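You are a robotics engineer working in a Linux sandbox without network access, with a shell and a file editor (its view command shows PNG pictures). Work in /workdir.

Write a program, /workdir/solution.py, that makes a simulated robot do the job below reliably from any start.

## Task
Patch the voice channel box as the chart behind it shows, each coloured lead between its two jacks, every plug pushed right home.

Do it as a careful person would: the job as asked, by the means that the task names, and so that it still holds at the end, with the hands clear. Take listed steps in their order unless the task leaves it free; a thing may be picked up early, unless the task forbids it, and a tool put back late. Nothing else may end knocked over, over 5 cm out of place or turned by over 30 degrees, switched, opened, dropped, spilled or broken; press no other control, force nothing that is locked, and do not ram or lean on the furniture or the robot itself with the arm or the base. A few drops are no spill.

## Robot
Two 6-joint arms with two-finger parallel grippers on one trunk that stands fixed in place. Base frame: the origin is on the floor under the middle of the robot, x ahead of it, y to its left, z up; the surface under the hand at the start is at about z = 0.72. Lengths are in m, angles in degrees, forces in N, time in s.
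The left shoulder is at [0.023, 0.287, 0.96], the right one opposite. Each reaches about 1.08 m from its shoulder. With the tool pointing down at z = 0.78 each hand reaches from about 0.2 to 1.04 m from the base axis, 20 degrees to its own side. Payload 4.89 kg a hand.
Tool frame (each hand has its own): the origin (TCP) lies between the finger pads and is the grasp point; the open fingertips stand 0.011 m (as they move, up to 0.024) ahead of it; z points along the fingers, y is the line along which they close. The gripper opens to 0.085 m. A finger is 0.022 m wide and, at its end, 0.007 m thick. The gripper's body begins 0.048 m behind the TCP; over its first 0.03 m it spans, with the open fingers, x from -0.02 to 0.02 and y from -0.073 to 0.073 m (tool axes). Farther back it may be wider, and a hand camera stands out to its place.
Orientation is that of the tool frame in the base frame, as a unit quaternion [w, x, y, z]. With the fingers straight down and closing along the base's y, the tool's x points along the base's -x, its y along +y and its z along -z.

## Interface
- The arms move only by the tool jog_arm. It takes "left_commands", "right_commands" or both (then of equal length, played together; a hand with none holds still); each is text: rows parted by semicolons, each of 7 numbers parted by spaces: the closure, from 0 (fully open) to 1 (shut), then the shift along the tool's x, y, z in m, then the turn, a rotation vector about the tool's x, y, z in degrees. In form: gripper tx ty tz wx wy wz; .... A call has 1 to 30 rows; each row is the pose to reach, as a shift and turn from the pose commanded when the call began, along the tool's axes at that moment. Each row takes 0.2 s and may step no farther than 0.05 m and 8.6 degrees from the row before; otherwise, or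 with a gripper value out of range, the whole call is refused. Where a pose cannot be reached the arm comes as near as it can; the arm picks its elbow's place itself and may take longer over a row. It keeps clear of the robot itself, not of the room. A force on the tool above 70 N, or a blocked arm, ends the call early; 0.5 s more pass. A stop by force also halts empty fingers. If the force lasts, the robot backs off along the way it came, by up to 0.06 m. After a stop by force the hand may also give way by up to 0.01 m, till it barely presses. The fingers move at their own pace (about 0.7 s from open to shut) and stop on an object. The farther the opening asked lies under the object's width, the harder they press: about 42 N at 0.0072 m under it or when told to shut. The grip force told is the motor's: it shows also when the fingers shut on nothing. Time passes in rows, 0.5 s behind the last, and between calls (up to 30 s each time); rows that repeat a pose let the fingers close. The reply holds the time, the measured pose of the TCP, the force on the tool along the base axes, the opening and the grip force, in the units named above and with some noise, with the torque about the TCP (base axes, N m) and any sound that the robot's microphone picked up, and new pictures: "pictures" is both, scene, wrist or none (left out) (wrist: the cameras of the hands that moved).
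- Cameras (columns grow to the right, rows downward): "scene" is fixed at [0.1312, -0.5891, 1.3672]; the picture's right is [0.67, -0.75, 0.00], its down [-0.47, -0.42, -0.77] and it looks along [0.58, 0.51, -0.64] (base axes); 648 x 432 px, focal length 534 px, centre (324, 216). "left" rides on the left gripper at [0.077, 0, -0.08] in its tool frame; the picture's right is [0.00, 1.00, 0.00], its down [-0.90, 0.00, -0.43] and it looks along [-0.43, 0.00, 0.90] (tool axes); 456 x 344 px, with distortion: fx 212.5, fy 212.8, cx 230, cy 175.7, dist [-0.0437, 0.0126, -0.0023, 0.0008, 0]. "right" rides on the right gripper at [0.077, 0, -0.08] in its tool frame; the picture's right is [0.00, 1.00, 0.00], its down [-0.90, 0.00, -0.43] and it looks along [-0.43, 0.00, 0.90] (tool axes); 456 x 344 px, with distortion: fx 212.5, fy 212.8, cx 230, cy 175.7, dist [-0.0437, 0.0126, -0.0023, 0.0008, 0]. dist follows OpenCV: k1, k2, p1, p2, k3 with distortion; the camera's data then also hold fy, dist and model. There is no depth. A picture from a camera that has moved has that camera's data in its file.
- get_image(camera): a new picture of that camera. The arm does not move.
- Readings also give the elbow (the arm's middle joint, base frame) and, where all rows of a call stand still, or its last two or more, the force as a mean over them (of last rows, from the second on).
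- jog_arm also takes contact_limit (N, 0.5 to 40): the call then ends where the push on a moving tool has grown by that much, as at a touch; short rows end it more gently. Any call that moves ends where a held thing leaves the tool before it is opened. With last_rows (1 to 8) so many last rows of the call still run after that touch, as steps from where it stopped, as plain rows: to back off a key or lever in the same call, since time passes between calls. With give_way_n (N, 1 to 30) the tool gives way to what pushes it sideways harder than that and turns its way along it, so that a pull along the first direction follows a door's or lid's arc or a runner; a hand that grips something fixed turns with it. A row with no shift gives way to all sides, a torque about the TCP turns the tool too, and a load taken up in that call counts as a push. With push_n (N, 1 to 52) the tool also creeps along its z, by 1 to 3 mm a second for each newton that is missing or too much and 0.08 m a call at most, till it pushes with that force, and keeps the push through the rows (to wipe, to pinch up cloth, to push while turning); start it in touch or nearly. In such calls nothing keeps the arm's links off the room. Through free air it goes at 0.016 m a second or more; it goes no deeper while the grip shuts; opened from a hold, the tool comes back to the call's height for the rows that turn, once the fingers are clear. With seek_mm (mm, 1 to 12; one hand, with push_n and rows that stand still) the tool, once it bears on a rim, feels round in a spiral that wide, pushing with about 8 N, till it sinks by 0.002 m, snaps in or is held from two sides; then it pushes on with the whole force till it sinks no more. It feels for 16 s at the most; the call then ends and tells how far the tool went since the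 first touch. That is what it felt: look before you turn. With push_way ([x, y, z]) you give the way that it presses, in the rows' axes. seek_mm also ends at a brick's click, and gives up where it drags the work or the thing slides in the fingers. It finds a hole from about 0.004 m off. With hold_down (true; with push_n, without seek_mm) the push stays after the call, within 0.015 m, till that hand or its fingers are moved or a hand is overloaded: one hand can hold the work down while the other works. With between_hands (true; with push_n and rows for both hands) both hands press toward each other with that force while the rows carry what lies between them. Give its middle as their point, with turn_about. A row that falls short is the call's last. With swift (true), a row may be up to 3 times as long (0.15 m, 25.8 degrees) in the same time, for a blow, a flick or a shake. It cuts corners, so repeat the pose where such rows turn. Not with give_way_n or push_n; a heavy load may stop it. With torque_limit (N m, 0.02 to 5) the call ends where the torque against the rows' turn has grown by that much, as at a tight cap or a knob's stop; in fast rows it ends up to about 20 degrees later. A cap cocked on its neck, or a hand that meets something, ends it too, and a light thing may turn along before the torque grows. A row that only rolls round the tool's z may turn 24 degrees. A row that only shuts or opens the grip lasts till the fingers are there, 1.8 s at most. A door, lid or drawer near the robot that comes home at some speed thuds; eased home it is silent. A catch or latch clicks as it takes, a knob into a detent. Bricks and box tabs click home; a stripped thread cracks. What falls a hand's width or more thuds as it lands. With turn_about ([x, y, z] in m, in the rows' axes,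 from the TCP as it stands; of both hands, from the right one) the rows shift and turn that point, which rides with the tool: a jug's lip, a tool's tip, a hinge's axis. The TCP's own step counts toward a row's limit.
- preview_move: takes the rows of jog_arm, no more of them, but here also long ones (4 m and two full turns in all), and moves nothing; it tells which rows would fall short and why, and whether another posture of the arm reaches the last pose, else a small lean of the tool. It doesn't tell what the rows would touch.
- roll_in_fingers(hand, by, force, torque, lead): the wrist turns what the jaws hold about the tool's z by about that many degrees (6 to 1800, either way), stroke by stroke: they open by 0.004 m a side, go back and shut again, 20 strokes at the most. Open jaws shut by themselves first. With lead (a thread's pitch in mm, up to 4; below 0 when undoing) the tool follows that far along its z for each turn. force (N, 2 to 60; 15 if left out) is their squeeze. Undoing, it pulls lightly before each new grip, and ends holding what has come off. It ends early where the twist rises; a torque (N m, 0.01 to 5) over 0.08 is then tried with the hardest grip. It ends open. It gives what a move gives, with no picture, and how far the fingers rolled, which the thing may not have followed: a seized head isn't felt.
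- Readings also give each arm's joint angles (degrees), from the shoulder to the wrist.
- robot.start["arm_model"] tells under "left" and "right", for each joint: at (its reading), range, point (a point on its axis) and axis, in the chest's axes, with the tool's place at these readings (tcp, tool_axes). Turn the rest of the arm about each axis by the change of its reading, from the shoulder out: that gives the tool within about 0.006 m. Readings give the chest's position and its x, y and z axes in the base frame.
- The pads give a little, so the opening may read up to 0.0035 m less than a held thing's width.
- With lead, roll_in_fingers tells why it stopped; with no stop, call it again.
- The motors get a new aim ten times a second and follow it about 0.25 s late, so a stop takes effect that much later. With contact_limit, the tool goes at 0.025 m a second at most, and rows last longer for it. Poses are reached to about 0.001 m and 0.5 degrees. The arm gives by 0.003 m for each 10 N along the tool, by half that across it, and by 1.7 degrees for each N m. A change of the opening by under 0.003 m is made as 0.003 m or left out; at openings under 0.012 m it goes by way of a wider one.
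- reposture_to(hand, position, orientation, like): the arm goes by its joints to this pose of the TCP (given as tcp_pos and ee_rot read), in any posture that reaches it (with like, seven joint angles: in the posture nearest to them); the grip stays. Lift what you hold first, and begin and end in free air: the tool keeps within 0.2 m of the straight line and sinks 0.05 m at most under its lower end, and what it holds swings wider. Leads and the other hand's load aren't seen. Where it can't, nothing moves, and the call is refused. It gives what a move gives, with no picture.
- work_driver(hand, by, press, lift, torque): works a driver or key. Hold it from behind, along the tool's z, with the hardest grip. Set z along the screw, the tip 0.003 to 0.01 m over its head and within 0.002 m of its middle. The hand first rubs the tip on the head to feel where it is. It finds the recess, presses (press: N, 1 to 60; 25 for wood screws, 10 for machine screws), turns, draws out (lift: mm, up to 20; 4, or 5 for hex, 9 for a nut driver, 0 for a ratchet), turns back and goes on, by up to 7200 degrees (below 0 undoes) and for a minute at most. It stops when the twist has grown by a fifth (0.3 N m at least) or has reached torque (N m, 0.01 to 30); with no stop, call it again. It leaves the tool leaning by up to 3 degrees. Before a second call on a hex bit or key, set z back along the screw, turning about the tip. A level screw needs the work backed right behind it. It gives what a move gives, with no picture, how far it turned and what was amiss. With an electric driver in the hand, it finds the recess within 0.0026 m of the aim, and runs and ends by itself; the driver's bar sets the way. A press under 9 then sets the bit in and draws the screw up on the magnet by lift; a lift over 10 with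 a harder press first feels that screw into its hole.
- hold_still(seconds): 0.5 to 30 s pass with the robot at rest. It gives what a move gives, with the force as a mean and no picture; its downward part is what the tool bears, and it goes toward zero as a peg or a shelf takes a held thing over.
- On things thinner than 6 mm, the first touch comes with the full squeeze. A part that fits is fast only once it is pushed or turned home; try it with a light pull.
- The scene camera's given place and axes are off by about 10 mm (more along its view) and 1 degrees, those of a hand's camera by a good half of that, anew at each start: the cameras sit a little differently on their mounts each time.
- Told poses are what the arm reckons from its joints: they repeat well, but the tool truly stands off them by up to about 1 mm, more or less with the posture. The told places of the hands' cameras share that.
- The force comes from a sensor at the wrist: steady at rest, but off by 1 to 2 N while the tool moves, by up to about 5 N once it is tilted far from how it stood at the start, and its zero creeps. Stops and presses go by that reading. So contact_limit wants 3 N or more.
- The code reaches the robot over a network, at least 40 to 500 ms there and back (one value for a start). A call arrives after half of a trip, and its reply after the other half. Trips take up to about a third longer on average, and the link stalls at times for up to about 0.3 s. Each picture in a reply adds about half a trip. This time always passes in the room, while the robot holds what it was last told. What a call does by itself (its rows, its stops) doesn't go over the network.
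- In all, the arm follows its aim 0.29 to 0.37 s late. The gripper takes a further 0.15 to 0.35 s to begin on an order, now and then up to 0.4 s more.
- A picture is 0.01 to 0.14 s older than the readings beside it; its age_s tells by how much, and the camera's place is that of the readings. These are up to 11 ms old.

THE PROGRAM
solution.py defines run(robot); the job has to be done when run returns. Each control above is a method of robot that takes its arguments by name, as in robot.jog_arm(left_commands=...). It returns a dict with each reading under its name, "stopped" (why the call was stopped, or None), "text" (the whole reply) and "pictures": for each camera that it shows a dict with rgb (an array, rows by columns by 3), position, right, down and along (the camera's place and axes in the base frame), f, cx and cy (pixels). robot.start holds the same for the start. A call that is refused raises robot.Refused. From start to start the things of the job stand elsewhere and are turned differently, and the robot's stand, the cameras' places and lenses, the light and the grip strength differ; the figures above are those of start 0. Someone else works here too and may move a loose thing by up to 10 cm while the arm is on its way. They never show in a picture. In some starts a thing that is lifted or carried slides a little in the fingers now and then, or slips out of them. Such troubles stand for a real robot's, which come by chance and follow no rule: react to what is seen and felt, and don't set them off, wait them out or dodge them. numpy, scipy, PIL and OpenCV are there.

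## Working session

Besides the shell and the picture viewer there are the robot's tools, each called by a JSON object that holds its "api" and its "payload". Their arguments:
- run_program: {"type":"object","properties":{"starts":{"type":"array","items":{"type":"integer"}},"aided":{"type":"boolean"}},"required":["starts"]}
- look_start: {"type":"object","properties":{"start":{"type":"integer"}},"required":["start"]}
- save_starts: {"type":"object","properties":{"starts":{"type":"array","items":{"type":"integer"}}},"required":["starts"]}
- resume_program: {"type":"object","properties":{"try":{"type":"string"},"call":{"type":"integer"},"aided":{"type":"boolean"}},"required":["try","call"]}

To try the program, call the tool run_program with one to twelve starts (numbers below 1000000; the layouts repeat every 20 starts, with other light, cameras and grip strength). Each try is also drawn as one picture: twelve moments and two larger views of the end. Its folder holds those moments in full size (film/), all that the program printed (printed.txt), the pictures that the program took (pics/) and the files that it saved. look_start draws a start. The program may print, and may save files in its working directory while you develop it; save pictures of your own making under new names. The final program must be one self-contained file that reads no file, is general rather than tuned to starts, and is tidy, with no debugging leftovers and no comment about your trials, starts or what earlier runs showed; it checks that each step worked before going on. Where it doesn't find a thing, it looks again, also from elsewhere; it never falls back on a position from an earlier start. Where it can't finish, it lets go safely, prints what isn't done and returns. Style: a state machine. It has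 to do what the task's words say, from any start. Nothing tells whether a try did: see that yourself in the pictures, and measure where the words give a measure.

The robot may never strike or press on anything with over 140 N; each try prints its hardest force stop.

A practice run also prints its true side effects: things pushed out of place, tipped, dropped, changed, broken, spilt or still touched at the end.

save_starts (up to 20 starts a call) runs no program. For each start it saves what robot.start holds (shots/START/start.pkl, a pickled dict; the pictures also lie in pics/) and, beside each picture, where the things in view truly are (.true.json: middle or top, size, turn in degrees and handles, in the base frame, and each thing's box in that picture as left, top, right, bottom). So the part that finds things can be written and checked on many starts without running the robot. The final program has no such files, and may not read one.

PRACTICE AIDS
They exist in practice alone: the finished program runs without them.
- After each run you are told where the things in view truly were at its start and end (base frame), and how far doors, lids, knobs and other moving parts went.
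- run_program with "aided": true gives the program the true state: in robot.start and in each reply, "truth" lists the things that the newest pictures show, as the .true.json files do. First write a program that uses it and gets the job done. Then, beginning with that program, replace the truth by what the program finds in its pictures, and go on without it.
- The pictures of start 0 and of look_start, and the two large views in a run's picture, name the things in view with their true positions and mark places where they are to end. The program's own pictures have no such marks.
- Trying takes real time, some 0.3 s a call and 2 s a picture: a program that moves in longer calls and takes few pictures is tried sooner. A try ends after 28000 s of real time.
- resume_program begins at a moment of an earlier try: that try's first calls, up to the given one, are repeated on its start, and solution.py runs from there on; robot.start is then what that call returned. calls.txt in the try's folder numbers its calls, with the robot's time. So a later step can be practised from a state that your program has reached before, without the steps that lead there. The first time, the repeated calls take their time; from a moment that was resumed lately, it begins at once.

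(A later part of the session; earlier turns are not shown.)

```bash
cd /workdir/dev && wc -l src/*.py && cat src/10_head.py src/20_view.py src/30_panel.py
```

```text
  106 src/10_head.py
   81 src/20_view.py
  201 src/30_panel.py
  136 src/40_plugs.py
  176 src/50_room.py
   77 src/60_arm.py
  142 src/70_plans.py
  285 src/80_job.py
 1204 total
"""Patches the voice channel box as its chart shows.

The hand cameras are calibrated on the box's panel, the wiring is read from the chart, and the
leads are patched one by one.  A plug is taken from the table with the hand slanted along it, so
that a quarter turn of the wrist points the pin down with the hand in front of the jack.  A plug
that cannot be taken like that is first carried to a free spot in front of the box.
"""
import itertools
from collections import Counter
from dataclasses import dataclass

import cv2
import numpy as np
from scipy import ndimage
from scipy.optimize import least_squares, minimize
from scipy.spatial.distance import cdist
from scipy.spatial.transform import Rotation

HANDS = ("left", "right")
SIDE = {"left": 1.0, "right": -1.0}
UP = np.array([0.0, 0.0, 1.0])
TABLE_Z = 0.72
CLUTTER_HEIGHT = 0.11

# The left arm (the right one is its mirror image) and the hand, in the tool frame.
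SHOULDER_PLACE = np.array([0.06, 0.42, 0.96])
UPPER_ARM, FOREARM = 0.425, 0.392
WRIST_OFFSET, WRIST_LINK, HAND_LENGTH = 0.1333, 0.0997, 0.242
CAMERA_PLACE = np.array([0.077, 0.0, -0.08])
CAMERA_LOOK = np.array([-0.43, 0.0, 0.903])
CAMERA_TILT = 25.5
PAD_HALF_WIDTH = 0.011
PAD_END = 0.0235
FULL_OPENING = 0.085
GRASP_OPENING = 0.025
RELEASE_OPENING = 0.021
PARKING_PLACE = np.array([0.40, 0.42, 1.08])

# The box and its panel: u runs to the right, v toward the front edge.
PANEL_HEIGHT = 0.046
BOX_HALF = np.array([0.140, 0.070])
MODULE_WIDTH = 0.041
MODULE_HALF_LENGTH = 0.066
RING_RADIUS = 0.0096
ROW_V = {"OUT": -0.002, "IN": 0.040}
MODULES = ("MIC PRE", "GATE", "DE-ESS", "COMP", "EQ", "REC")
MODULE_RGB = np.array([(1.55, 0.60, 0.55), (0.78, 0.78, 0.78), (0.45, 0.98, 0.62),
                       (0.50, 0.80, 1.30), (1.50, 1.15, 0.45), (1.00, 0.75, 1.20)])
RING_RGB = {"OUT": np.full(3, 2.0), "IN": np.full(3, 0.4)}
JACKS = [("OUT", column) for column in range(5)] + [("IN", column) for column in range(1, 6)]

# The chart: a leaning sheet with an enlarged drawing of the panel.
CHART_SLOPE = 62.0
CHART_SCALE = 1.178
CHART_DRAWING_UP = 0.179
CHART_HALF_WIDTH = 0.21
CHART_LENGTH = 0.30

# A plug, measured along its axis from the barrel's middle toward the tip.
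COLOURS = ("red", "yellow", "white", "blue")
PLUG_RADIUS = 0.0065
BARREL_HALF = 0.013
SHOULDER = 0.019
TIP = 0.049
TAIL = -0.024

TETHER = 0.23
HANG_HEIGHT = 1.14
PIN = TIP - SHOULDER
LIFT_OVER_JACK = PIN + 0.008
MOST_TRIES = 6


def unit(vector):
    vector = np.asarray(vector, float)
    return vector / np.linalg.norm(vector, axis=-1, keepdims=True)


def heading(degrees):
    """Level unit vector, turned from straight ahead to the left."""
    angle = np.radians(degrees)
    return np.array([np.cos(angle), np.sin(angle), 0.0])


def bearing(vector):
    return float(np.degrees(np.arctan2(vector[1], vector[0])))


def wrapped(degrees):
    return (degrees + 180.0) % 360.0 - 180.0


def bell(value, width):
    return np.exp(-0.5 * (value / width) ** 2)


def flat_distance(a, b):
    return np.linalg.norm((np.asarray(a) - np.asarray(b))[..., :2], axis=-1)


def segment_distance(points, start, end):
    run = end - start
    share = np.clip((points - start) @ run / max(run @ run, 1e-12), 0.0, 1.0)
    return np.linalg.norm(points - start - share[..., None] * run, axis=-1)


# ---------------------------------------------------------------- pictures

class View:
    """A picture with its camera.  mount is the camera's shift and turn from its told place."""

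    def __init__(self, picture, mount):
        self.picture = picture
        self.rgb = np.asarray(picture["rgb"], np.float32)
        self.focal = np.array([picture["f"], picture.get("fy", picture["f"])], float)
        self.centre = np.array([picture["cx"], picture["cy"]], float) - 0.5
        self.dist = np.array(picture.get("dist", np.zeros(5)), float)
        left, _, right = np.linalg.svd(np.stack([picture[k] for k in ("right", "down", "along")], 1))
        self.told_axes = left @ right
        self.told_place = np.array(picture["position"], float)
        self.set_mount(mount)
        self.cache = {}

    def set_mount(self, mount):
        self.place = self.told_place + self.told_axes @ mount[:3]
        self.axes = self.told_axes @ Rotation.from_rotvec(mount[3:]).as_matrix()

    def project(self, points):
        local = (np.asarray(points) - self.place) @ self.axes
        depth = np.maximum(local[..., 2], 1e-3)
        x, y = np.clip(local[..., 0] / depth, -2, 2), np.clip(local[..., 1] / depth, -2, 2)
        k1, k2, p1, p2, k3 = self.dist
        r = x * x + y * y
        gain = 1 + r * (k1 + r * (k2 + r * k3))
        bent = np.stack([x * gain + 2 * p1 * x * y + p2 * (r + 2 * x * x),
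                         y * gain + p1 * (r + 2 * y * y) + 2 * p2 * x * y], -1)
        return np.where(local[..., 2:] > 0.01, bent * self.focal + self.centre, -1e3)

    def sees(self, points, margin=2):
        pixels = self.project(points)
        return np.all((pixels >= margin) & (pixels < np.array(self.rgb.shape[1::-1]) - margin), -1)

    def sample(self, image, points):
        """The image's values where a grid of points appears; zero outside the picture."""
        pixels = self.project(points).astype(np.float32)
        grid = pixels.reshape(-1, pixels.shape[-2], 2)
        return cv2.remap(image, grid, None, cv2.INTER_LINEAR).reshape(pixels.shape[:-1] + image.shape[2:])

    def table_colour(self):
        if "table" not in self.cache:
            x, y = np.mgrid[0.30:0.85:0.005, -0.45:0.45:0.005]
            points = np.stack([x, y, np.full_like(x, TABLE_Z)], -1)
            seen = self.sample(self.rgb, points)[self.sees(points)]
            if len(seen) < 200:
                seen = self.rgb.reshape(-1, 3)
            top = seen.max(1)
            grey = seen[(top - seen.min(1) < 0.25 * top) & (top > 55)]
            self.cache["table"] = np.median(grey, 0) if len(grey) > 20 else np.full(3, 110.0, np.float32)
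        return self.cache["table"]

    def balanced(self):
        """The picture in units of the table's grey."""
        if "balanced" not in self.cache:
            self.cache["balanced"] = self.rgb / self.table_colour()
        return self.cache["balanced"]

    def likeness(self, colour):
        """About 1 where the picture shows a lead of this colour, about 0 elsewhere."""
        if colour not in self.cache:
            self.cache[colour] = colour_likeness(self.balanced(), colour)
        return self.cache[colour]


def colour_likeness(rgb, colour):
    r, g, b = rgb[..., 0], rgb[..., 1], rgb[..., 2]
    top = rgb.max(-1) + 0.15
    if colour == "red":
        value = (r - np.maximum(g, b) - np.abs(g - b)) / top / 0.55
    elif colour == "yellow":
        value = (np.minimum(r, g) - b - np.maximum(np.abs(r - 1.15 * g) - 0.2 * g, 0)) / top / 0.58
    elif colour == "blue":
        value = (b - r - 2 * np.maximum(r - g, 0) - 2 * np.maximum(g - 0.8 * b, 0)) / top / 0.57
    else:
        value = (rgb.min(-1) - 0.5 * (rgb.max(-1) - rgb.min(-1)) - 0.85) / 0.75
    return np.clip(value, 0.0, 1.2).astype(np.float32)


# ---------------------------------------------------------------- the panel and the chart

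def module_u(column):
    return (column - 2.5) * MODULE_WIDTH


@dataclass
class Panel:
    """The box's panel, or its drawing on the chart.  yaw is the way that its back edge lies."""
    middle: np.ndarray
    yaw: float
    slope: float = 0.0
    scale: float = 1.0

    def axes(self):
        slope = np.radians(self.slope)
        return np.array([heading(self.yaw - 90), -heading(self.yaw) * np.cos(slope) - UP * np.sin(slope)])

    def point(self, uv):
        return self.middle + np.asarray(uv) @ self.axes() * self.scale

    def jack(self, jack):
        return self.point([module_u(jack[1]), ROW_V[jack[0]]])

    def moved(self, change):
        return Panel(self.middle + change[:3], self.yaw + np.degrees(change[3]), self.slope, self.scale)

    def gap_to(self, other):
        corners = np.array([[-1, -1], [-1, 1], [1, -1], [1, 1]]) * BOX_HALF
        return flat_distance(self.point(corners), other.point(corners)).max()


def panel_edges():
    """Points on the panel's edges: their place, their normal and the change of colour along it."""
    dark = np.full(3, 0.45)
    edges = []
    for row, column in JACKS:
        for angle in np.arange(0, 360, 18):
            normal = heading(angle)[:2]
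            edges.append(([module_u(column), ROW_V[row]] + normal * RING_RADIUS, normal,
                          MODULE_RGB[column] - RING_RGB[row]))
    for column, colour in enumerate(MODULE_RGB):
        for shift, sign in itertools.product((-0.011, -0.007, 0.007, 0.011), (-1, 1)):
            u = module_u(column) + shift
            edges.append(([u, sign * MODULE_HALF_LENGTH], [0, sign], dark - colour))
            edges.append(([u, -0.037 + sign * 0.0047], [0, sign], colour - dark))
    for column, change in enumerate(np.diff(MODULE_RGB, axis=0)):
        for v in np.arange(-0.042, 0.061, 0.009):
            edges.append(([module_u(column + 0.5), v], [1, 0], change - change.mean()))
    places, normals, changes = (np.array(part, float) for part in zip(*edges))
    return places, normals, unit(changes)


EDGE_UV, EDGE_NORMAL, EDGE_CHANGE = panel_edges()
ON_RING = np.arange(len(EDGE_UV)) < 20 * len(JACKS)


def pattern(rgb):
    """Hue and brightness, scaled so that they count alike in matching."""
    total = rgb.sum(-1) + 0.6
    return np.stack([(rgb[..., 0] - rgb[..., 1]) / total, (rgb[..., 2] - rgb[..., 1]) / total,
                     0.04 * np.minimum(total, 6.0)], -1).astype(np.float32)


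def uv_grid(half_u, half_v, step):
    u = np.arange(-round(half_u / step), round(half_u / step) + 1) * step
    v = np.arange(-round(half_v / step), round(half_v / step) + 1) * step
    return np.stack(np.meshgrid(u, v), -1)


def panel_colours(uv):
    """What the bare panel shows at these places."""
    u, v = uv[..., 0], uv[..., 1]
    column = np.clip(np.floor(u / MODULE_WIDTH + 3), 0, 5).astype(int)
    rgb = MODULE_RGB[column]
    rgb[(np.abs(u - module_u(column)) < 0.014) & (np.abs(v + 0.037) < 0.0047)] = 0.45
    for row, jack_column in JACKS:
        radius = np.hypot(u - module_u(jack_column), v - ROW_V[row])
        rgb[radius < RING_RADIUS] = RING_RGB[row]
        rgb[radius < 0.0036] = 0.4
    rgb[(np.abs(u) > 3 * MODULE_WIDTH) | (np.abs(v) > MODULE_HALF_LENGTH)] = 0.5
    return rgb


def match_panel(view, guesses, reach_u, reach_v):
    """Slides the panel's pattern over the plane of each guess and returns the best fit."""
    step = 0.003
    template = pattern(cv2.GaussianBlur(panel_colours(uv_grid(0.129, 0.072, step)), (0, 0), 0.7))
    image = pattern(cv2.GaussianBlur(view.balanced(), (0, 0), 0.8))
    grid = uv_grid(0.129 + reach_u, 0.072 + reach_v, step)
    half = np.array(template.shape[:2]) // 2
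    best, best_score = None, -1.0
    for guess in guesses:
        seen = view.sample(image, guess.point(grid))
        seen[::2, ::2] += 0.02
        scores = cv2.matchTemplate(seen, template, cv2.TM_CCOEFF_NORMED)
        at = np.unravel_index(np.argmax(scores), scores.shape)
        if scores[at] > best_score:
            best_score = scores[at]
            best = Panel(guess.point(grid[tuple(at + half)]), guess.yaw, guess.slope, guess.scale)
    return best


def trace_edges(view, panel, reach, wanted=True):
    """Looks for each edge within reach; returns those found, their rays and their sharpness."""
    offsets = np.linspace(-1, 1, 33) * (reach + 0.002)
    step = offsets[1] - offsets[0]
    points = panel.point(EDGE_UV[:, None] + EDGE_NORMAL[:, None] * offsets[:, None])
    profile = np.einsum("eoc,ec->eo", view.sample(view.balanced(), points), EDGE_CHANGE)
    rise = ndimage.gaussian_filter1d(profile, max(0.0006 / step, 1.0), axis=1, order=1, mode="nearest")
    peak = np.argmax(rise, 1)
    inner = np.clip(peak, 1, len(offsets) - 2)
    before, top, after = (rise[np.arange(len(peak)), inner + k] for k in (-1, 0, 1))
    found = offsets[inner] + step * 0.5 * (before - after) / np.minimum(before - 2 * top + after, -1e-9)
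    good = (wanted & view.sees(points).all(1) & (np.abs(offsets[peak]) <= reach) & (top / step > 45)).nonzero()[0]
    hits = panel.point(EDGE_UV[good] + EDGE_NORMAL[good] * found[good, None])
    pixels_per_metre = np.linalg.norm(view.project(points[good, 17]) - view.project(points[good, 16]), axis=1) / step
    return good, (hits - view.place) @ view.axes, np.minimum(pixels_per_metre, 1500.0)


def edge_errors(view, panel, traced):
    """How far the traced edges lie from those of this panel, in about pixels."""
    good, rays, pixels_per_metre = traced
    axes = panel.axes()
    normal = np.cross(*axes)
    rays = rays @ view.axes.T
    hits = view.place + rays * ((panel.middle - view.place) @ normal / (rays @ normal))[:, None]
    uv = (hits - panel.middle) @ axes.T / panel.scale
    return np.sum((uv - EDGE_UV[good]) * EDGE_NORMAL[good], 1) * pixels_per_metre


def fit_panel(view, panel, reaches=(0.006, 0.004, 0.002, 0.0015)):
    """Draws a panel onto the edges in the picture; returns it and the share of edges that agree."""
    errors = np.zeros(0)
    for reach in reaches:
        traced = trace_edges(view, panel, reach)
        if len(traced[0]) < 30:
            return panel, 0.0
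        fit = least_squares(lambda c: np.r_[edge_errors(view, panel.moved(c), traced), 100 * c[2]],
                            np.zeros(4), loss="cauchy", f_scale=250 * reach, x_scale=[1e-3, 1e-3, 1e-3, 1e-2])
        panel, errors = panel.moved(fit.x), fit.fun[:-1]
    return panel, np.count_nonzero(np.abs(errors) < 0.6) / len(EDGE_UV)


def find_box(view, near=None):
    """The box's panel in this picture, or None."""
    if near is not None:
        panel, share = fit_panel(view, near, (0.003, 0.002, 0.0015))
        if share > 0.4:
            return panel
    middle = np.array([0.68, 0.0, TABLE_Z + PANEL_HEIGHT])
    guess = match_panel(view, [Panel(middle, yaw) for yaw in range(-60, 61, 4)], 0.36, 0.30)
    panel, share = fit_panel(view, guess)
    return panel if share > 0.4 else None


def calibrate(views, panels):
    """The camera's mount and the panel's place from several views of it, or None if they clash."""
    mount = np.zeros(6)
    traces = [trace_edges(view, panel, 0.0015, ON_RING) for view, panel in zip(views, panels)]
    panel = panels[0]

    def errors(change):
        for view in views:
            view.set_mount(change[:6])
        return np.concatenate([edge_errors(view, panel.moved(change[6:]), traced)
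                               for view, traced in zip(views, traces)])

    for loss, scale in (("soft_l1", 2.0), ("cauchy", 0.3)):
        fit = least_squares(lambda c: np.r_[errors(c), 30 * c[:3], 15 * c[3:6]], np.r_[mount, np.zeros(4)],
                            loss=loss, f_scale=scale, x_scale=1e-3)
        mount, panel = fit.x[:6], panel.moved(fit.x[6:])
    errors(np.r_[mount, np.zeros(4)])
    worst = max(np.median(np.abs(edge_errors(view, panel, traced))) for view, traced in zip(views, traces))
    return (mount, panel) if worst < 0.6 and np.linalg.norm(mount[:3]) < 0.03 else None


def find_chart(view, box):
    """The drawing on the chart behind the box, or None."""
    height = TABLE_Z + CHART_DRAWING_UP * np.sin(np.radians(CHART_SLOPE))
    guesses = [Panel(np.array([box.middle[0] + back, box.middle[1], height]), yaw, CHART_SLOPE, CHART_SCALE)
               for back in np.arange(0.12, 0.42, 0.015) for yaw in range(-20, 21, 5)]
    chart, share = fit_panel(view, match_panel(view, guesses, 0.21, 0.012))
    return chart if share > 0.35 else None


def read_wiring(view, chart):
    """The two jacks of each colour as the chart marks them, or None if some are hidden."""
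    margin = np.array([[u, v] for u in (-0.145, 0.145) for v in np.linspace(-0.06, 0.06, 9)])
    paper = np.percentile(view.sample(view.rgb, chart.point(margin)), 75, axis=0)
    wiring = {colour: [] for colour in COLOURS}
    for jack in JACKS:
        spots = chart.point(uv_grid(0.001, 0.001, 0.001) + [module_u(jack[1]), ROW_V[jack[0]]])
        rgb = view.sample(view.rgb, spots).mean((0, 1)) / paper * 1.7
        scores = {colour: colour_likeness(rgb, colour) for colour in COLOURS}
        colour = max(scores, key=scores.get)
        if scores[colour] > 0.55:
            wiring[colour].append(jack)
    return wiring if all(len(jacks) == 2 for jacks in wiring.values()) else None
```

```bash
cd /workdir/dev && cat src/40_plugs.py src/50_room.py
```

```text
# ---------------------------------------------------------------- plugs

@dataclass
class Plug:
    """A plug: the middle of its barrel and the way that its pin points."""
    colour: str
    middle: np.ndarray
    way: np.ndarray
    score: float = 0.0

    def point(self, along):
        return self.middle + np.multiply.outer(along, self.way)


class Outline:
    """How much of its lead's colour a plug shows at points along and across it."""

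    def __init__(self, white, step):
        along, across = np.mgrid[-0.027:0.058 if white else 0.027:step, -0.0105:0.0106:step]
        cone = np.interp(along, [TAIL, -BARREL_HALF], [0.0023, 0.0044])
        radius = np.select([along < -BARREL_HALF, along < SHOULDER, along < TIP], [cone, PLUG_RADIUS, 0.0032], 0.0)

        def soft(inside):
            return 0.5 + 0.5 * np.tanh(inside / 0.001)

        def part(start, end, width):
            return soft(along - start) * soft(end - along) * soft(width - np.abs(across))

        body = part(-1.0, -BARREL_HALF, cone) + part(-BARREL_HALF, BARREL_HALF, PLUG_RADIUS)
        weight = np.ones_like(body)
        if white:
            collar, pin = part(BARREL_HALF, SHOULDER, PLUG_RADIUS), part(SHOULDER, TIP, 0.0028)
            body = body + 0.65 * collar + 0.45 * pin
            weight = np.where(along > SHOULDER + 0.006, 0.3, 1.0) * (1 - 0.7 * (collar + pin))
        self.along, self.across = along.ravel(), across.ravel()
        self.toward = np.sqrt(np.maximum(radius ** 2 - across ** 2, 0.0)).ravel()
        self.weight = weight.ravel() / weight.sum()
        centred = body.ravel() - self.weight @ body.ravel()
        self.signal = self.weight * centred / np.sqrt(self.weight @ centred ** 2)

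    def match(self, view, colour, middles, ways):
        """Correlation of the picture with plugs at these poses; a pale one counts for less."""
        across = unit(np.cross(ways, view.place - middles))
        toward = np.cross(across, ways)
        points = middles[:, None] + np.einsum("kp,kni->npi", [self.along, self.across, self.toward],
                                              [ways, across, toward])
        seen = view.sample(view.likeness(colour), points)
        seen = seen - (seen @ self.weight)[:, None]
        return seen @ self.signal / np.sqrt(seen ** 2 @ self.weight + 0.003)


OUTLINES = {(white, fine): Outline(white, 0.001 if fine else 0.0021)
            for white in (False, True) for fine in (False, True)}


def direction(yaw, pitch):
    return np.stack([np.cos(yaw) * np.cos(pitch), np.sin(yaw) * np.cos(pitch), np.sin(pitch) + 0 * yaw], -1)


def fit_plug(views, plug, free):
    """Draws a plug onto the pictures; its height and slope change only if they are free."""
    outline = OUTLINES[plug.colour == "white", True]
    start = np.r_[plug.middle[:2], np.arctan2(plug.way[1], plug.way[0]), plug.middle[2], np.arcsin(plug.way[2])]
    count = 5 if free else 3
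    steps = np.array([0.002, 0.002, 0.1, 0.002, 0.1])

    def pose(change):
        x, y, yaw, z, pitch = start + np.r_[change, np.zeros(5 - count)] * steps
        return np.array([[x, y, z]]), direction(yaw, pitch)[None]

    def scores(change):
        return [outline.match(view, plug.colour, *pose(change))[0] for view in views]

    fit = minimize(lambda change: -np.mean(scores(change)), np.zeros(count), method="Nelder-Mead",
                   options={"initial_simplex": np.r_[np.zeros((1, count)), np.eye(count)],
                            "xatol": 0.03, "fatol": 3e-4, "maxfev": 400})
    middle, way = pose(fit.x)
    return Plug(plug.colour, middle[0], way[0], float(-fit.fun))


def barrel_spots(views, colour, middle, half, heights):
    """Places where all the pictures show a patch of the colour about as wide as a barrel."""
    step = 0.002
    grid = np.pad(uv_grid(*half, step), ((0, 0), (0, 0), (0, 1))) + [middle[0], middle[1], 0.0]
    small, large, larger = (cv2.getStructuringElement(cv2.MORPH_ELLIPSE, (n, n)) for n in (4, 11, 13))

    def narrow(view, height):
        seen = view.sample(view.likeness(colour), grid + UP * height)
        return cv2.erode(seen, small) - cv2.dilate(cv2.erode(seen, large), larger)

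    strength = np.array([cv2.GaussianBlur(np.min([narrow(view, height) for view in views], 0), (0, 0), 1.5)
                         for height in heights])
    level, best = strength.argmax(0), strength.max(0)
    peaks = np.argwhere((best == ndimage.maximum_filter(best, 9)) & (best > 0.25))
    peaks = sorted(map(tuple, peaks), key=lambda at: -best[at])[:14]
    return [grid[at] + UP * heights[level[at]] for at in peaks]


def plug_at(views, colour, spot):
    """The plug that best explains a patch of colour, lying level if the pictures allow that."""
    outline = OUTLINES[colour == "white", False]
    yaws = np.radians(np.arange(0, 360, 15.0))

    def first_guess(centre, pitches):
        ways = np.concatenate([direction(yaws, np.radians(pitch)) for pitch in pitches])
        shifts = np.repeat([-0.007, 0.0, 0.007], len(ways))
        ways = np.tile(ways, (3, 1))
        middles = centre + ways * shifts[:, None]
        scores = np.mean([outline.match(view, colour, middles, ways) for view in views], 0)
        best = np.argmax(scores)
        return Plug(colour, middles[best], ways[best], scores[best])

    guess = first_guess(spot, (0, -25, -50, -75, 25, 50))
    if guess.score < 0.4:
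        return guess
    free = fit_plug(views, guess, True)
    if free.middle[2] < TABLE_Z + 0.02:
        ray = np.mean([unit(free.middle - view.place) for view in views], 0)
        on_table = free.middle + ray * (TABLE_Z + PLUG_RADIUS - free.middle[2]) / ray[2]
        level = fit_plug(views, first_guess(on_table, (0,)), False)
        if level.score > free.score - 0.025:
            return level
    return free


def find_plugs(views, colour, middle, half, least):
    """The plugs of one colour in a region that two or more pictures show, the clearest first."""
    heights = TABLE_Z + PLUG_RADIUS + np.arange(0.0, 0.085, 0.0077)
    plugs = [plug_at(views, colour, spot) for spot in barrel_spots(views, colour, middle, half, heights)]
    kept = []
    for plug in sorted(plugs, key=lambda plug: -plug.score):
        if plug.score > least and all(np.linalg.norm(plug.middle - other.middle) > 0.011 for other in kept):
            kept.append(plug)
    return kept


# ---------------------------------------------------------------- the arms' shape and the room

def tool_axes(yaw, pitch):
    ahead, lean = heading(yaw), np.radians(pitch)
    return np.stack([-ahead * np.cos(lean) - UP * np.sin(lean), heading(yaw + 90),
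                     ahead * np.sin(lean) - UP * np.cos(lean)], 1)


@dataclass
class Pose:
    """A place of the TCP.  The hand faces yaw, away from its camera, and leans that way by pitch."""
    place: np.ndarray
    yaw: float
    pitch: float

    def axes(self):
        return tool_axes(self.yaw, self.pitch)

    def shifted(self, shift):
        return Pose(self.place + shift, self.yaw, self.pitch)

    def backed(self, distance):
        return self.shifted(-distance * self.axes()[:, 2])

    def raised_to(self, height):
        return self.shifted(UP * max(height - self.place[2], 0.0))

    def towards(self, other, share):
        return Pose(self.place + share * (other.place - self.place), self.yaw + share * (other.yaw - self.yaw),
                    self.pitch + share * (other.pitch - self.pitch))

    def steps_to(self, other, step, turn):
        return max(np.linalg.norm(other.place - self.place) / step,
                   np.hypot(other.yaw - self.yaw, other.pitch - self.pitch) / turn)

    def to_tool(self, plug):
        return Plug(plug.colour, (plug.middle - self.place) @ self.axes(), plug.way @ self.axes(), plug.score)

    def to_room(self, held):
        return Plug(held.colour, self.place + self.axes() @ held.middle, self.axes() @ held.way, held.score)


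def pose_with(local, place, yaw, pitch):
    """The pose that brings a point of the tool frame to this place."""
    return Pose(place - tool_axes(yaw, pitch) @ local, yaw, pitch)


def camera_pose(target, distance, yaw, tilt):
    """The pose whose camera looks at target, tilted from straight down toward yaw."""
    return pose_with(CAMERA_PLACE + CAMERA_LOOK * distance, target, yaw, tilt - CAMERA_TILT)


def arm_joints(hand, pose):
    """The arm's joints from the wrist to the elbow, and how many degrees the tightest has to spare."""
    side, tool = SIDE[hand], pose.axes()[:, 2]
    shoulder = SHOULDER_PLACE * [1.0, side, 1.0]
    wrist = pose.place - HAND_LENGTH * tool
    turn = bearing(wrist - shoulder) + side * np.degrees(np.arcsin(min(WRIST_OFFSET / flat_distance(wrist, shoulder), 1)))
    ahead, across = heading(turn), heading(turn + 90)
    link = unit(np.cross(tool, across))
    knuckle = wrist - WRIST_LINK * link
    forearm_end = knuckle + side * WRIST_OFFSET * across
    out, up = (forearm_end - shoulder) @ ahead, forearm_end[2] - shoulder[2]
    bend = np.arccos(np.clip((out ** 2 + up ** 2 - UPPER_ARM ** 2 - FOREARM ** 2) / (2 * UPPER_ARM * FOREARM), -1, 1))
    lift = np.arctan2(out, up) - np.arctan2(FOREARM * np.sin(bend), UPPER_ARM + FOREARM * np.cos(bend))
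    elbow = shoulder + UPPER_ARM * (ahead * np.sin(lift) + UP * np.cos(lift))
    facing = -pose.axes()[:, 0]
    roll = np.degrees(np.arctan2(np.cross(facing, link) @ tool, facing @ link))
    roll = pose.yaw - turn + wrapped(roll - pose.yaw + turn)
    spare = min(np.degrees(bend) - 20, 160 - np.degrees(bend), 170 - abs(roll), 90 - abs(np.degrees(lift)))
    return np.array([wrist, knuckle, forearm_end, elbow]), spare


def hand_balls(opening):
    """Balls (x, y, z, radius) that fill the gripper and its camera, in the tool frame."""
    half = opening / 2
    finger = [(0.006, half + 0.003, z, 0.005) for z in (0.018, 0.009, 0.0, -0.009)]
    finger += [(0.008, half + 0.005, -0.020, 0.012), (0.006, half + 0.017, -0.033, 0.015),
               (0.004, 0.036 + 0.45 * half, -0.050, 0.017), (0.002, 0.043 + 0.3 * half, -0.068, 0.019)]
    balls = [(x * a, y * b, z, radius) for x, y, z, radius in finger for a in (-1, 1) for b in (-1, 1)]
    balls += [(0.0, y, -0.072, 0.024) for y in (-0.018, 0.018)]
    balls += [(0.0, 0.0, z, 0.042) for z in (-0.11, -0.14, -0.17, -0.20)]
    return np.array(balls + [(0.077, 0.0, -0.09, 0.03), (0.05, 0.0, -0.115, 0.025)])


def arm_balls(hand, pose, opening):
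    """Balls that fill an arm, as centres and radii, and the degrees that its joints have to spare."""
    joints, spare = arm_joints(hand, pose)
    links = np.concatenate([np.linspace(a, b, 4) for a, b in zip(joints, joints[1:])])
    balls = hand_balls(opening)
    return (np.r_[pose.place + balls[:, :3] @ pose.axes().T, links],
            np.r_[balls[:, 3], np.full(len(links), 0.062)], spare)


def block_distance(local, half):
    outside = np.abs(local) - half
    return np.linalg.norm(np.maximum(outside, 0), axis=-1) + np.minimum(outside.max(-1), 0)


class Room:
    """What is known of the table: the box, the chart, the seated plugs and where the top is bare."""
    STEP = 0.004
    CELLS = np.stack(np.meshgrid(np.arange(0.33, 1.0, STEP), np.arange(-0.66, 0.66, STEP), [TABLE_Z],
                                 indexing="ij"), -1)[:, :, 0]

    def __init__(self):
        self.box = None
        self.chart = None
        self.seated = {}
        self.covered = np.zeros(self.CELLS.shape[:2], bool)
        self.to_clutter = np.ones(self.covered.shape)
        self.to_anything = np.ones(self.covered.shape)

    def map_table(self, views, colour=None):
        """Takes over what the pictures show of the table; a lead of this colour counts as gone."""
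        seen, bare = np.zeros((2,) + self.covered.shape, bool)
        for view in views:
            rgb = view.sample(cv2.GaussianBlur(view.balanced(), (0, 0), 0.8), self.CELLS)
            top = rgb.max(-1)
            clear = ndimage.binary_erosion(view.sees(self.CELLS) & (top > 0.3), iterations=2)
            seen |= clear
            bare |= clear & (top - rgb.min(-1) < 0.12 * top + 0.05) & (top > 0.42) & (top < 1.35)
            if colour is not None:
                own = view.sample(view.likeness(colour), self.CELLS) > 0.4
                bare |= ndimage.binary_dilation(own & ~ndimage.binary_opening(own, iterations=3), iterations=2)
        self.covered[seen] = ~bare[seen]
        solid = ndimage.binary_opening(self.covered, np.ones((7, 7))) & ~self.in_lane(self.CELLS, 0.0)
        self.to_clutter = ndimage.distance_transform_edt(~solid, self.STEP) if solid.any() else np.ones(solid.shape)
        self.to_anything = ndimage.distance_transform_edt(~self.covered, self.STEP)

    def on_map(self, field, points):
        cells = (points[..., :2] - self.CELLS[0, 0, :2]) / self.STEP
        return ndimage.map_coordinates(field, np.moveaxis(cells, -1, 0), order=1, mode="nearest")

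    def in_lane(self, points, margin):
        """Whether points lie in the strip of table that leads up to the chart."""
        return np.abs(points[..., 1] - (self.chart or self.box).middle[1]) < CHART_HALF_WIDTH + margin

    def to_box(self, points, swell=0.0):
        """Distance from the box; swell widens it and raises its top."""
        local = (points - self.box.middle + UP * PANEL_HEIGHT) @ np.r_[self.box.axes(), [UP]].T
        return block_distance(local, np.r_[BOX_HALF + swell / 3, PANEL_HEIGHT + swell])

    def to_chart(self, points):
        across, down = self.chart.axes()
        face = np.cross(down, across)
        centre = self.chart.middle + down * (CHART_DRAWING_UP - CHART_LENGTH / 2) - face * 0.03
        return block_distance((points - centre) @ np.array([across, down, face]).T,
                              np.array([CHART_HALF_WIDTH, CHART_LENGTH / 2, 0.03]))

    def distance(self, points, passing):
        """Distance from all that stands on the table; a passing hand keeps off the patched cords too."""
        gaps = [np.hypot(self.on_map(self.to_clutter, points), np.maximum(points[:, 2] - TABLE_Z - CLUTTER_HEIGHT, 0))]
        if self.box is not None:
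            gaps.append(self.to_box(points, 0.11 if passing and self.seated else 0.0))
        if self.chart is not None:
            gaps.append(self.to_chart(points))
        for jack in self.seated:
            foot = self.box.jack(jack)
            gaps.append(segment_distance(points, foot, foot + UP * (SHOULDER + BARREL_HALF)) - PLUG_RADIUS)
            gaps.append(segment_distance(points, foot, foot + UP * 0.06) - 0.002)
        return np.min(gaps, 0)

    def clearance(self, hand, pose, opening, passing=False, other=None):
        """How far an arm at this pose stays off the room and the other arm; -1 if it cannot get there."""
        centres, radii, spare = arm_balls(hand, pose, opening)
        if spare < 0:
            return -1.0
        gaps = self.distance(centres, passing) - radii
        gaps = np.where(radii > 0.018, np.minimum(gaps, centres[:, 2] - TABLE_Z - radii), gaps)
        if other is not None:
            other_centres, other_radii, _ = arm_balls(other.hand, other.pose, other.opening)
            gaps = np.minimum(gaps, (cdist(centres, other_centres) - other_radii).min(1) - radii)
        return float(gaps.min())
```

```bash
cd /workdir/dev && cat src/60_arm.py src/70_plans.py
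```

```text
# ---------------------------------------------------------------- moving an arm

class Arm:
    """One arm with its latest readings, its camera's mount and the pose that it was last told."""

    def __init__(self, robot, hand):
        self.robot = robot
        self.hand = hand
        self.mount = np.zeros(6)
        self.closure = 0.0
        self.pose = Pose(np.zeros(3), 0.0, 0.0)
        self.take(robot.start)
        self.told_place, self.told_turn = self.pose.place, self.turn

    def take(self, reply):
        w, x, y, z = reply[f"{self.hand}_ee_rot"]
        self.turn = Rotation.from_quat([x, y, z, w])
        axes = self.turn.as_matrix()
        yaw = self.pose.yaw + wrapped(bearing(axes[:, 1]) - 90 - self.pose.yaw)
        pitch = np.degrees(np.arctan2(-axes[2, 0], -axes[2, 2]))
        self.pose = Pose(np.array(reply[f"{self.hand}_tcp_pos"], float), yaw, pitch)
        self.opening = reply[f"{self.hand}_opening"]
        self.stopped = reply["stopped"]
        self.heard = str(reply.get("heard", ""))

    def jog(self, places, turns, **options):
        """Sends poses as rows, which count from the told pose; tells whether the last one was reached."""
        back = self.told_turn.inv()
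        rows = np.c_[np.full(len(places), self.closure), back.apply(places - self.told_place),
                     (back * turns).as_rotvec(degrees=True)]
        text = ";".join(" ".join(f"{value:.5f}" for value in row) for row in rows)
        self.take(self.robot.jog_arm(**{f"{self.hand}_commands": text}, **options))
        run, miss = places[-1] - self.told_place, self.pose.place - places[-1]
        turn_miss = (turns[-1].inv() * self.turn).as_rotvec()
        arrived = not self.stopped and np.linalg.norm(miss) < 0.006 and np.linalg.norm(turn_miss) < 0.05
        if arrived:
            trust = np.interp(np.linalg.norm(run), [0.0, 0.2], [0.15, 0.6])
            self.told_place = places[-1] + trust * miss
            self.told_turn = turns[-1] * Rotation.from_rotvec(trust * turn_miss)
        elif "row's line" in (self.stopped or "") and np.linalg.norm(rows[-1, 4:]) < 1:
            self.told_place, self.told_turn = places[-1] + run * (miss @ run) / max(run @ run, 1e-12), turns[-1]
        else:
            self.told_place, self.told_turn = self.pose.place, self.turn
        return arrived

    def stand(self, count):
        self.jog(np.tile(self.told_place, (count, 1)), Rotation.concatenate([self.told_turn] * count))

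    def move(self, goal, step=0.03, turn=5.0, **options):
        """Goes straight to a pose, gently at both ends; tells whether it got there."""
        start = Pose(self.told_place, self.pose.yaw, self.pose.pitch)
        count = int(start.steps_to(goal, step, turn)) + 1
        shares = np.arange(1, count + 1) / count
        if "contact_limit" not in options and count <= 28:
            shares = shares ** 2 * (3 - 2 * shares)
        for part in np.array_split(shares, (count + 27) // 28):
            poses = [start.towards(goal, share) for share in np.r_[part, part[-1], part[-1]]]
            if not self.jog(np.array([pose.place for pose in poses]),
                            Rotation.from_matrix([pose.axes() for pose in poses]), **options):
                return False
        return True

    def feel(self, goal, limit, step=0.005):
        """Goes slowly to a pose, but no farther than a push of limit newtons."""
        return self.move(goal, step=step, turn=3.0, contact_limit=limit)

    def grip(self, opening):
        self.closure = float(np.clip(1 - opening / FULL_OPENING, 0.0, 1.0))
        self.stand(3)

    def holds_plug(self):
        return self.closure == 1.0 and abs(self.opening - 2 * PLUG_RADIUS) < 0.0018

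    def view(self):
        return View(self.robot.get_image(camera=self.hand)["pictures"][self.hand], self.mount)


# ---------------------------------------------------------------- planning

@dataclass
class Grasp:
    """A way to take a plug; a direct one lets it go on into a jack."""
    hand: str
    plug: Plug
    pose: Pose
    direct: bool
    merit: float

    def lookout(self):
        return self.pose.backed(0.06).shifted(UP * 0.02)


def own_yaw(hand, yaw):
    """The yaw among its full turns that lies in the range of this arm's wrist."""
    return wrapped(yaw + 30 * SIDE[hand]) - 30 * SIDE[hand]


def grasp_pose(plug, yaw, pitch):
    """The pose whose pads reach well under the plug's axis and end short of its shoulder."""
    along = plug.way @ tool_axes(yaw, pitch)
    along = along * np.sign(along[0])
    low_side = -1.0 if along[2] > -1e-6 else 1.0
    corner = np.array([low_side * PAD_HALF_WIDTH, 0.0, PAD_END])
    middle = (corner - 0.005 * np.array([-along[2], 0.0, along[0]])
              - low_side * along * max(2 * PAD_HALF_WIDTH * along[0] - BARREL_HALF, 0.002))
    return pose_with(middle, plug.middle, yaw, pitch)


def grasps(room, plug, hands, direct):
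    """The ways to take a plug that the arms can reach."""
    tail, rise = bearing(-plug.way), np.degrees(np.arcsin(plug.way[2]))
    if direct:
        options = [(tail, -slant - rise, abs(slant - 45) / 100) for slant in (45, 40, 35)]
    else:
        options = [(tail + flip, pitch, abs(pitch) / 100 + flip / 2000)
                   for flip in (0, 180) for pitch in (0, -15, 15, -30, 30)]
    for hand, (yaw, pitch, cost) in itertools.product(hands, options):
        grasp = Grasp(hand, plug, grasp_pose(plug, own_yaw(hand, yaw), pitch), direct, 0.0)
        gap = min(room.clearance(hand, pose, GRASP_OPENING) for pose in (grasp.pose, grasp.lookout()))
        wrist = grasp.pose.backed(HAND_LENGTH).place
        tall_things_near = wrist[0] > room.box.middle[0] - 0.1 and not room.in_lane(wrist, 0.04)
        if gap > (0.008 if direct else -0.002) and not (tall_things_near and abs(pitch) > 20):
            grasp.merit = (direct + 30 * min(gap, 0.025) - cost + 0.1 * SIDE[hand] * np.tanh(wrist[1] / 0.15)
                           - 0.2 * abs(plug.middle[1] - room.box.middle[1]))
            yield grasp


def best_grasp(room, plugs, hands):
    found = [grasp for plug in plugs for direct in (True, False) for grasp in grasps(room, plug, hands, direct)]
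    return max(found, key=lambda grasp: grasp.merit, default=None)


def upright_pose(held, place, yaw):
    """The pose that holds a plug pin down with its shoulder at this place."""
    return pose_with(held.point(SHOULDER), place, yaw, np.degrees(np.arctan2(held.way[0], held.way[2])))


def seated_pose(room, hand, held, jack):
    """The pose with the plug home in its jack, the hand turned to keep off the other plugs."""
    def merit(turn):
        pose = upright_pose(held, room.box.jack(jack), room.box.yaw + turn)
        way_in = [pose.shifted(UP * LIFT_OVER_JACK - heading(pose.yaw) * back) for back in (0.0, 0.02, 0.04)]
        gap = min(room.clearance(hand, at, RELEASE_OPENING) for at in [pose, pose.backed(0.02)] + way_in)
        return min(gap, 0.004) - abs(turn) * 2e-5, pose

    return max(map(merit, range(-45, 46, 5)), key=lambda option: option[0])[1]


def resting_place(room, colour, jack, approach=None):
    """Where to lay a plug: on bare table within its cord's reach of a jack, with room for a direct grasp.

    If a hand is to come at the jack by the yaw approach, the cord is kept to one side of its way.
    """
    anchor = room.box.jack(jack)

    def merit(turn):
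        way = heading(room.box.yaw + 180 + turn)
        plug = Plug(colour, anchor + way * TETHER + UP * (TABLE_Z + PLUG_RADIUS - anchor[2]), way)
        free = room.on_map(room.to_anything, plug.point(np.linspace(-0.05, TIP, 8))).min()
        off_plugs = min([segment_distance(room.box.jack(other), anchor, anchor + way * TETHER)
                         for other in room.seated if other != jack] + [0.03])
        aside = 0.0 if approach is None else min(abs(wrapped(room.box.yaw + turn - approach)), 42)
        direct = max((grasp.merit for grasp in grasps(room, plug, HANDS, True)), default=0.0)
        return 20 * min(free, 0.04) + 10 * off_plugs + aside / 20 + direct - abs(turn) / 200, plug

    return max(map(merit, range(-66, 67, 6)), key=lambda option: option[0])[1]


class MouthSearch:
    """The odds of where a jack's mouth lies from where the pin is expected, learnt from light touches.

    A plug turns in the fingers far more easily than it moves across them, so most of the doubt
    lies ahead of the hand and behind it.  A touch near the mouth sinks into its bevel.
    """
    AHEAD, ASIDE, LEVEL = np.meshgrid(np.arange(-0.012, 0.020, 0.0005), np.arange(-0.004, 0.0041, 0.0005),
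                                      np.arange(-0.006, 0.0061, 0.0005), indexing="ij")

    def __init__(self):
        self.odds = ((4 * bell(self.AHEAD - 0.0005, 0.001) + bell(self.AHEAD - 0.003, 0.005))
                     * (bell(self.ASIDE, 0.0007) + 0.03) * (bell(self.LEVEL, 0.0012) + 0.05))

    def best(self):
        chance = ndimage.gaussian_filter(self.odds.sum(2), 1.6)
        at = np.unravel_index(np.argmax(chance), chance.shape) + (0,)
        return self.AHEAD[at], self.ASIDE[at]

    def missed(self, ahead, aside, sunk):
        off = np.hypot(self.AHEAD - ahead, self.ASIDE - aside)
        bevel = np.interp(off, [0.001, 0.002, 0.003, 0.004], [0.003, 0.002, 0.0006, 0.0])
        self.odds *= (bell(sunk - self.LEVEL - bevel, 0.0008) + 0.02) * np.interp(off, [0.0008, 0.002], [0.05, 1.0])
        self.odds = ndimage.gaussian_filter1d(self.odds, 1.0, axis=0) / self.odds.sum()


def route(room, arm, goal, other):
    """The lowest way over the table that keeps an arm clear, as a list of poses."""
    def gap(pose):
        return room.clearance(arm.hand, pose, arm.opening, True, other)

    enough = min(0.03, gap(arm.pose), gap(goal)) - 0.002
    options = []
    for height in (0.0, 0.90, 0.96, 1.02, 1.08):
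        poses = [arm.pose, arm.pose.raised_to(height), goal.raised_to(height), goal]
        least = min(gap(a.towards(b, share)) for a, b in zip(poses, poses[1:])
                    for share in np.linspace(0, 1, 2 + int(a.steps_to(b, 0.03, 10))))
        options.append((least, [b for a, b in zip(poses, poses[1:]) if a.steps_to(b, 0.001, 0.2) > 1]))
        if least >= enough:
            break
    return max(options, key=lambda option: option[0])[1]


def patching_order(wiring):
    """The colours in an order that leaves the way to each OUT jack free of a plug in front of it."""
    def blocked(order):
        return sum(wiring[early][1][1] == wiring[late][0][1] for early, late in itertools.combinations(order, 2))

    from_the_right = sorted(wiring, key=lambda colour: -sum(column for _, column in wiring[colour]))
    return list(min(itertools.permutations(from_the_right), key=blocked))
```

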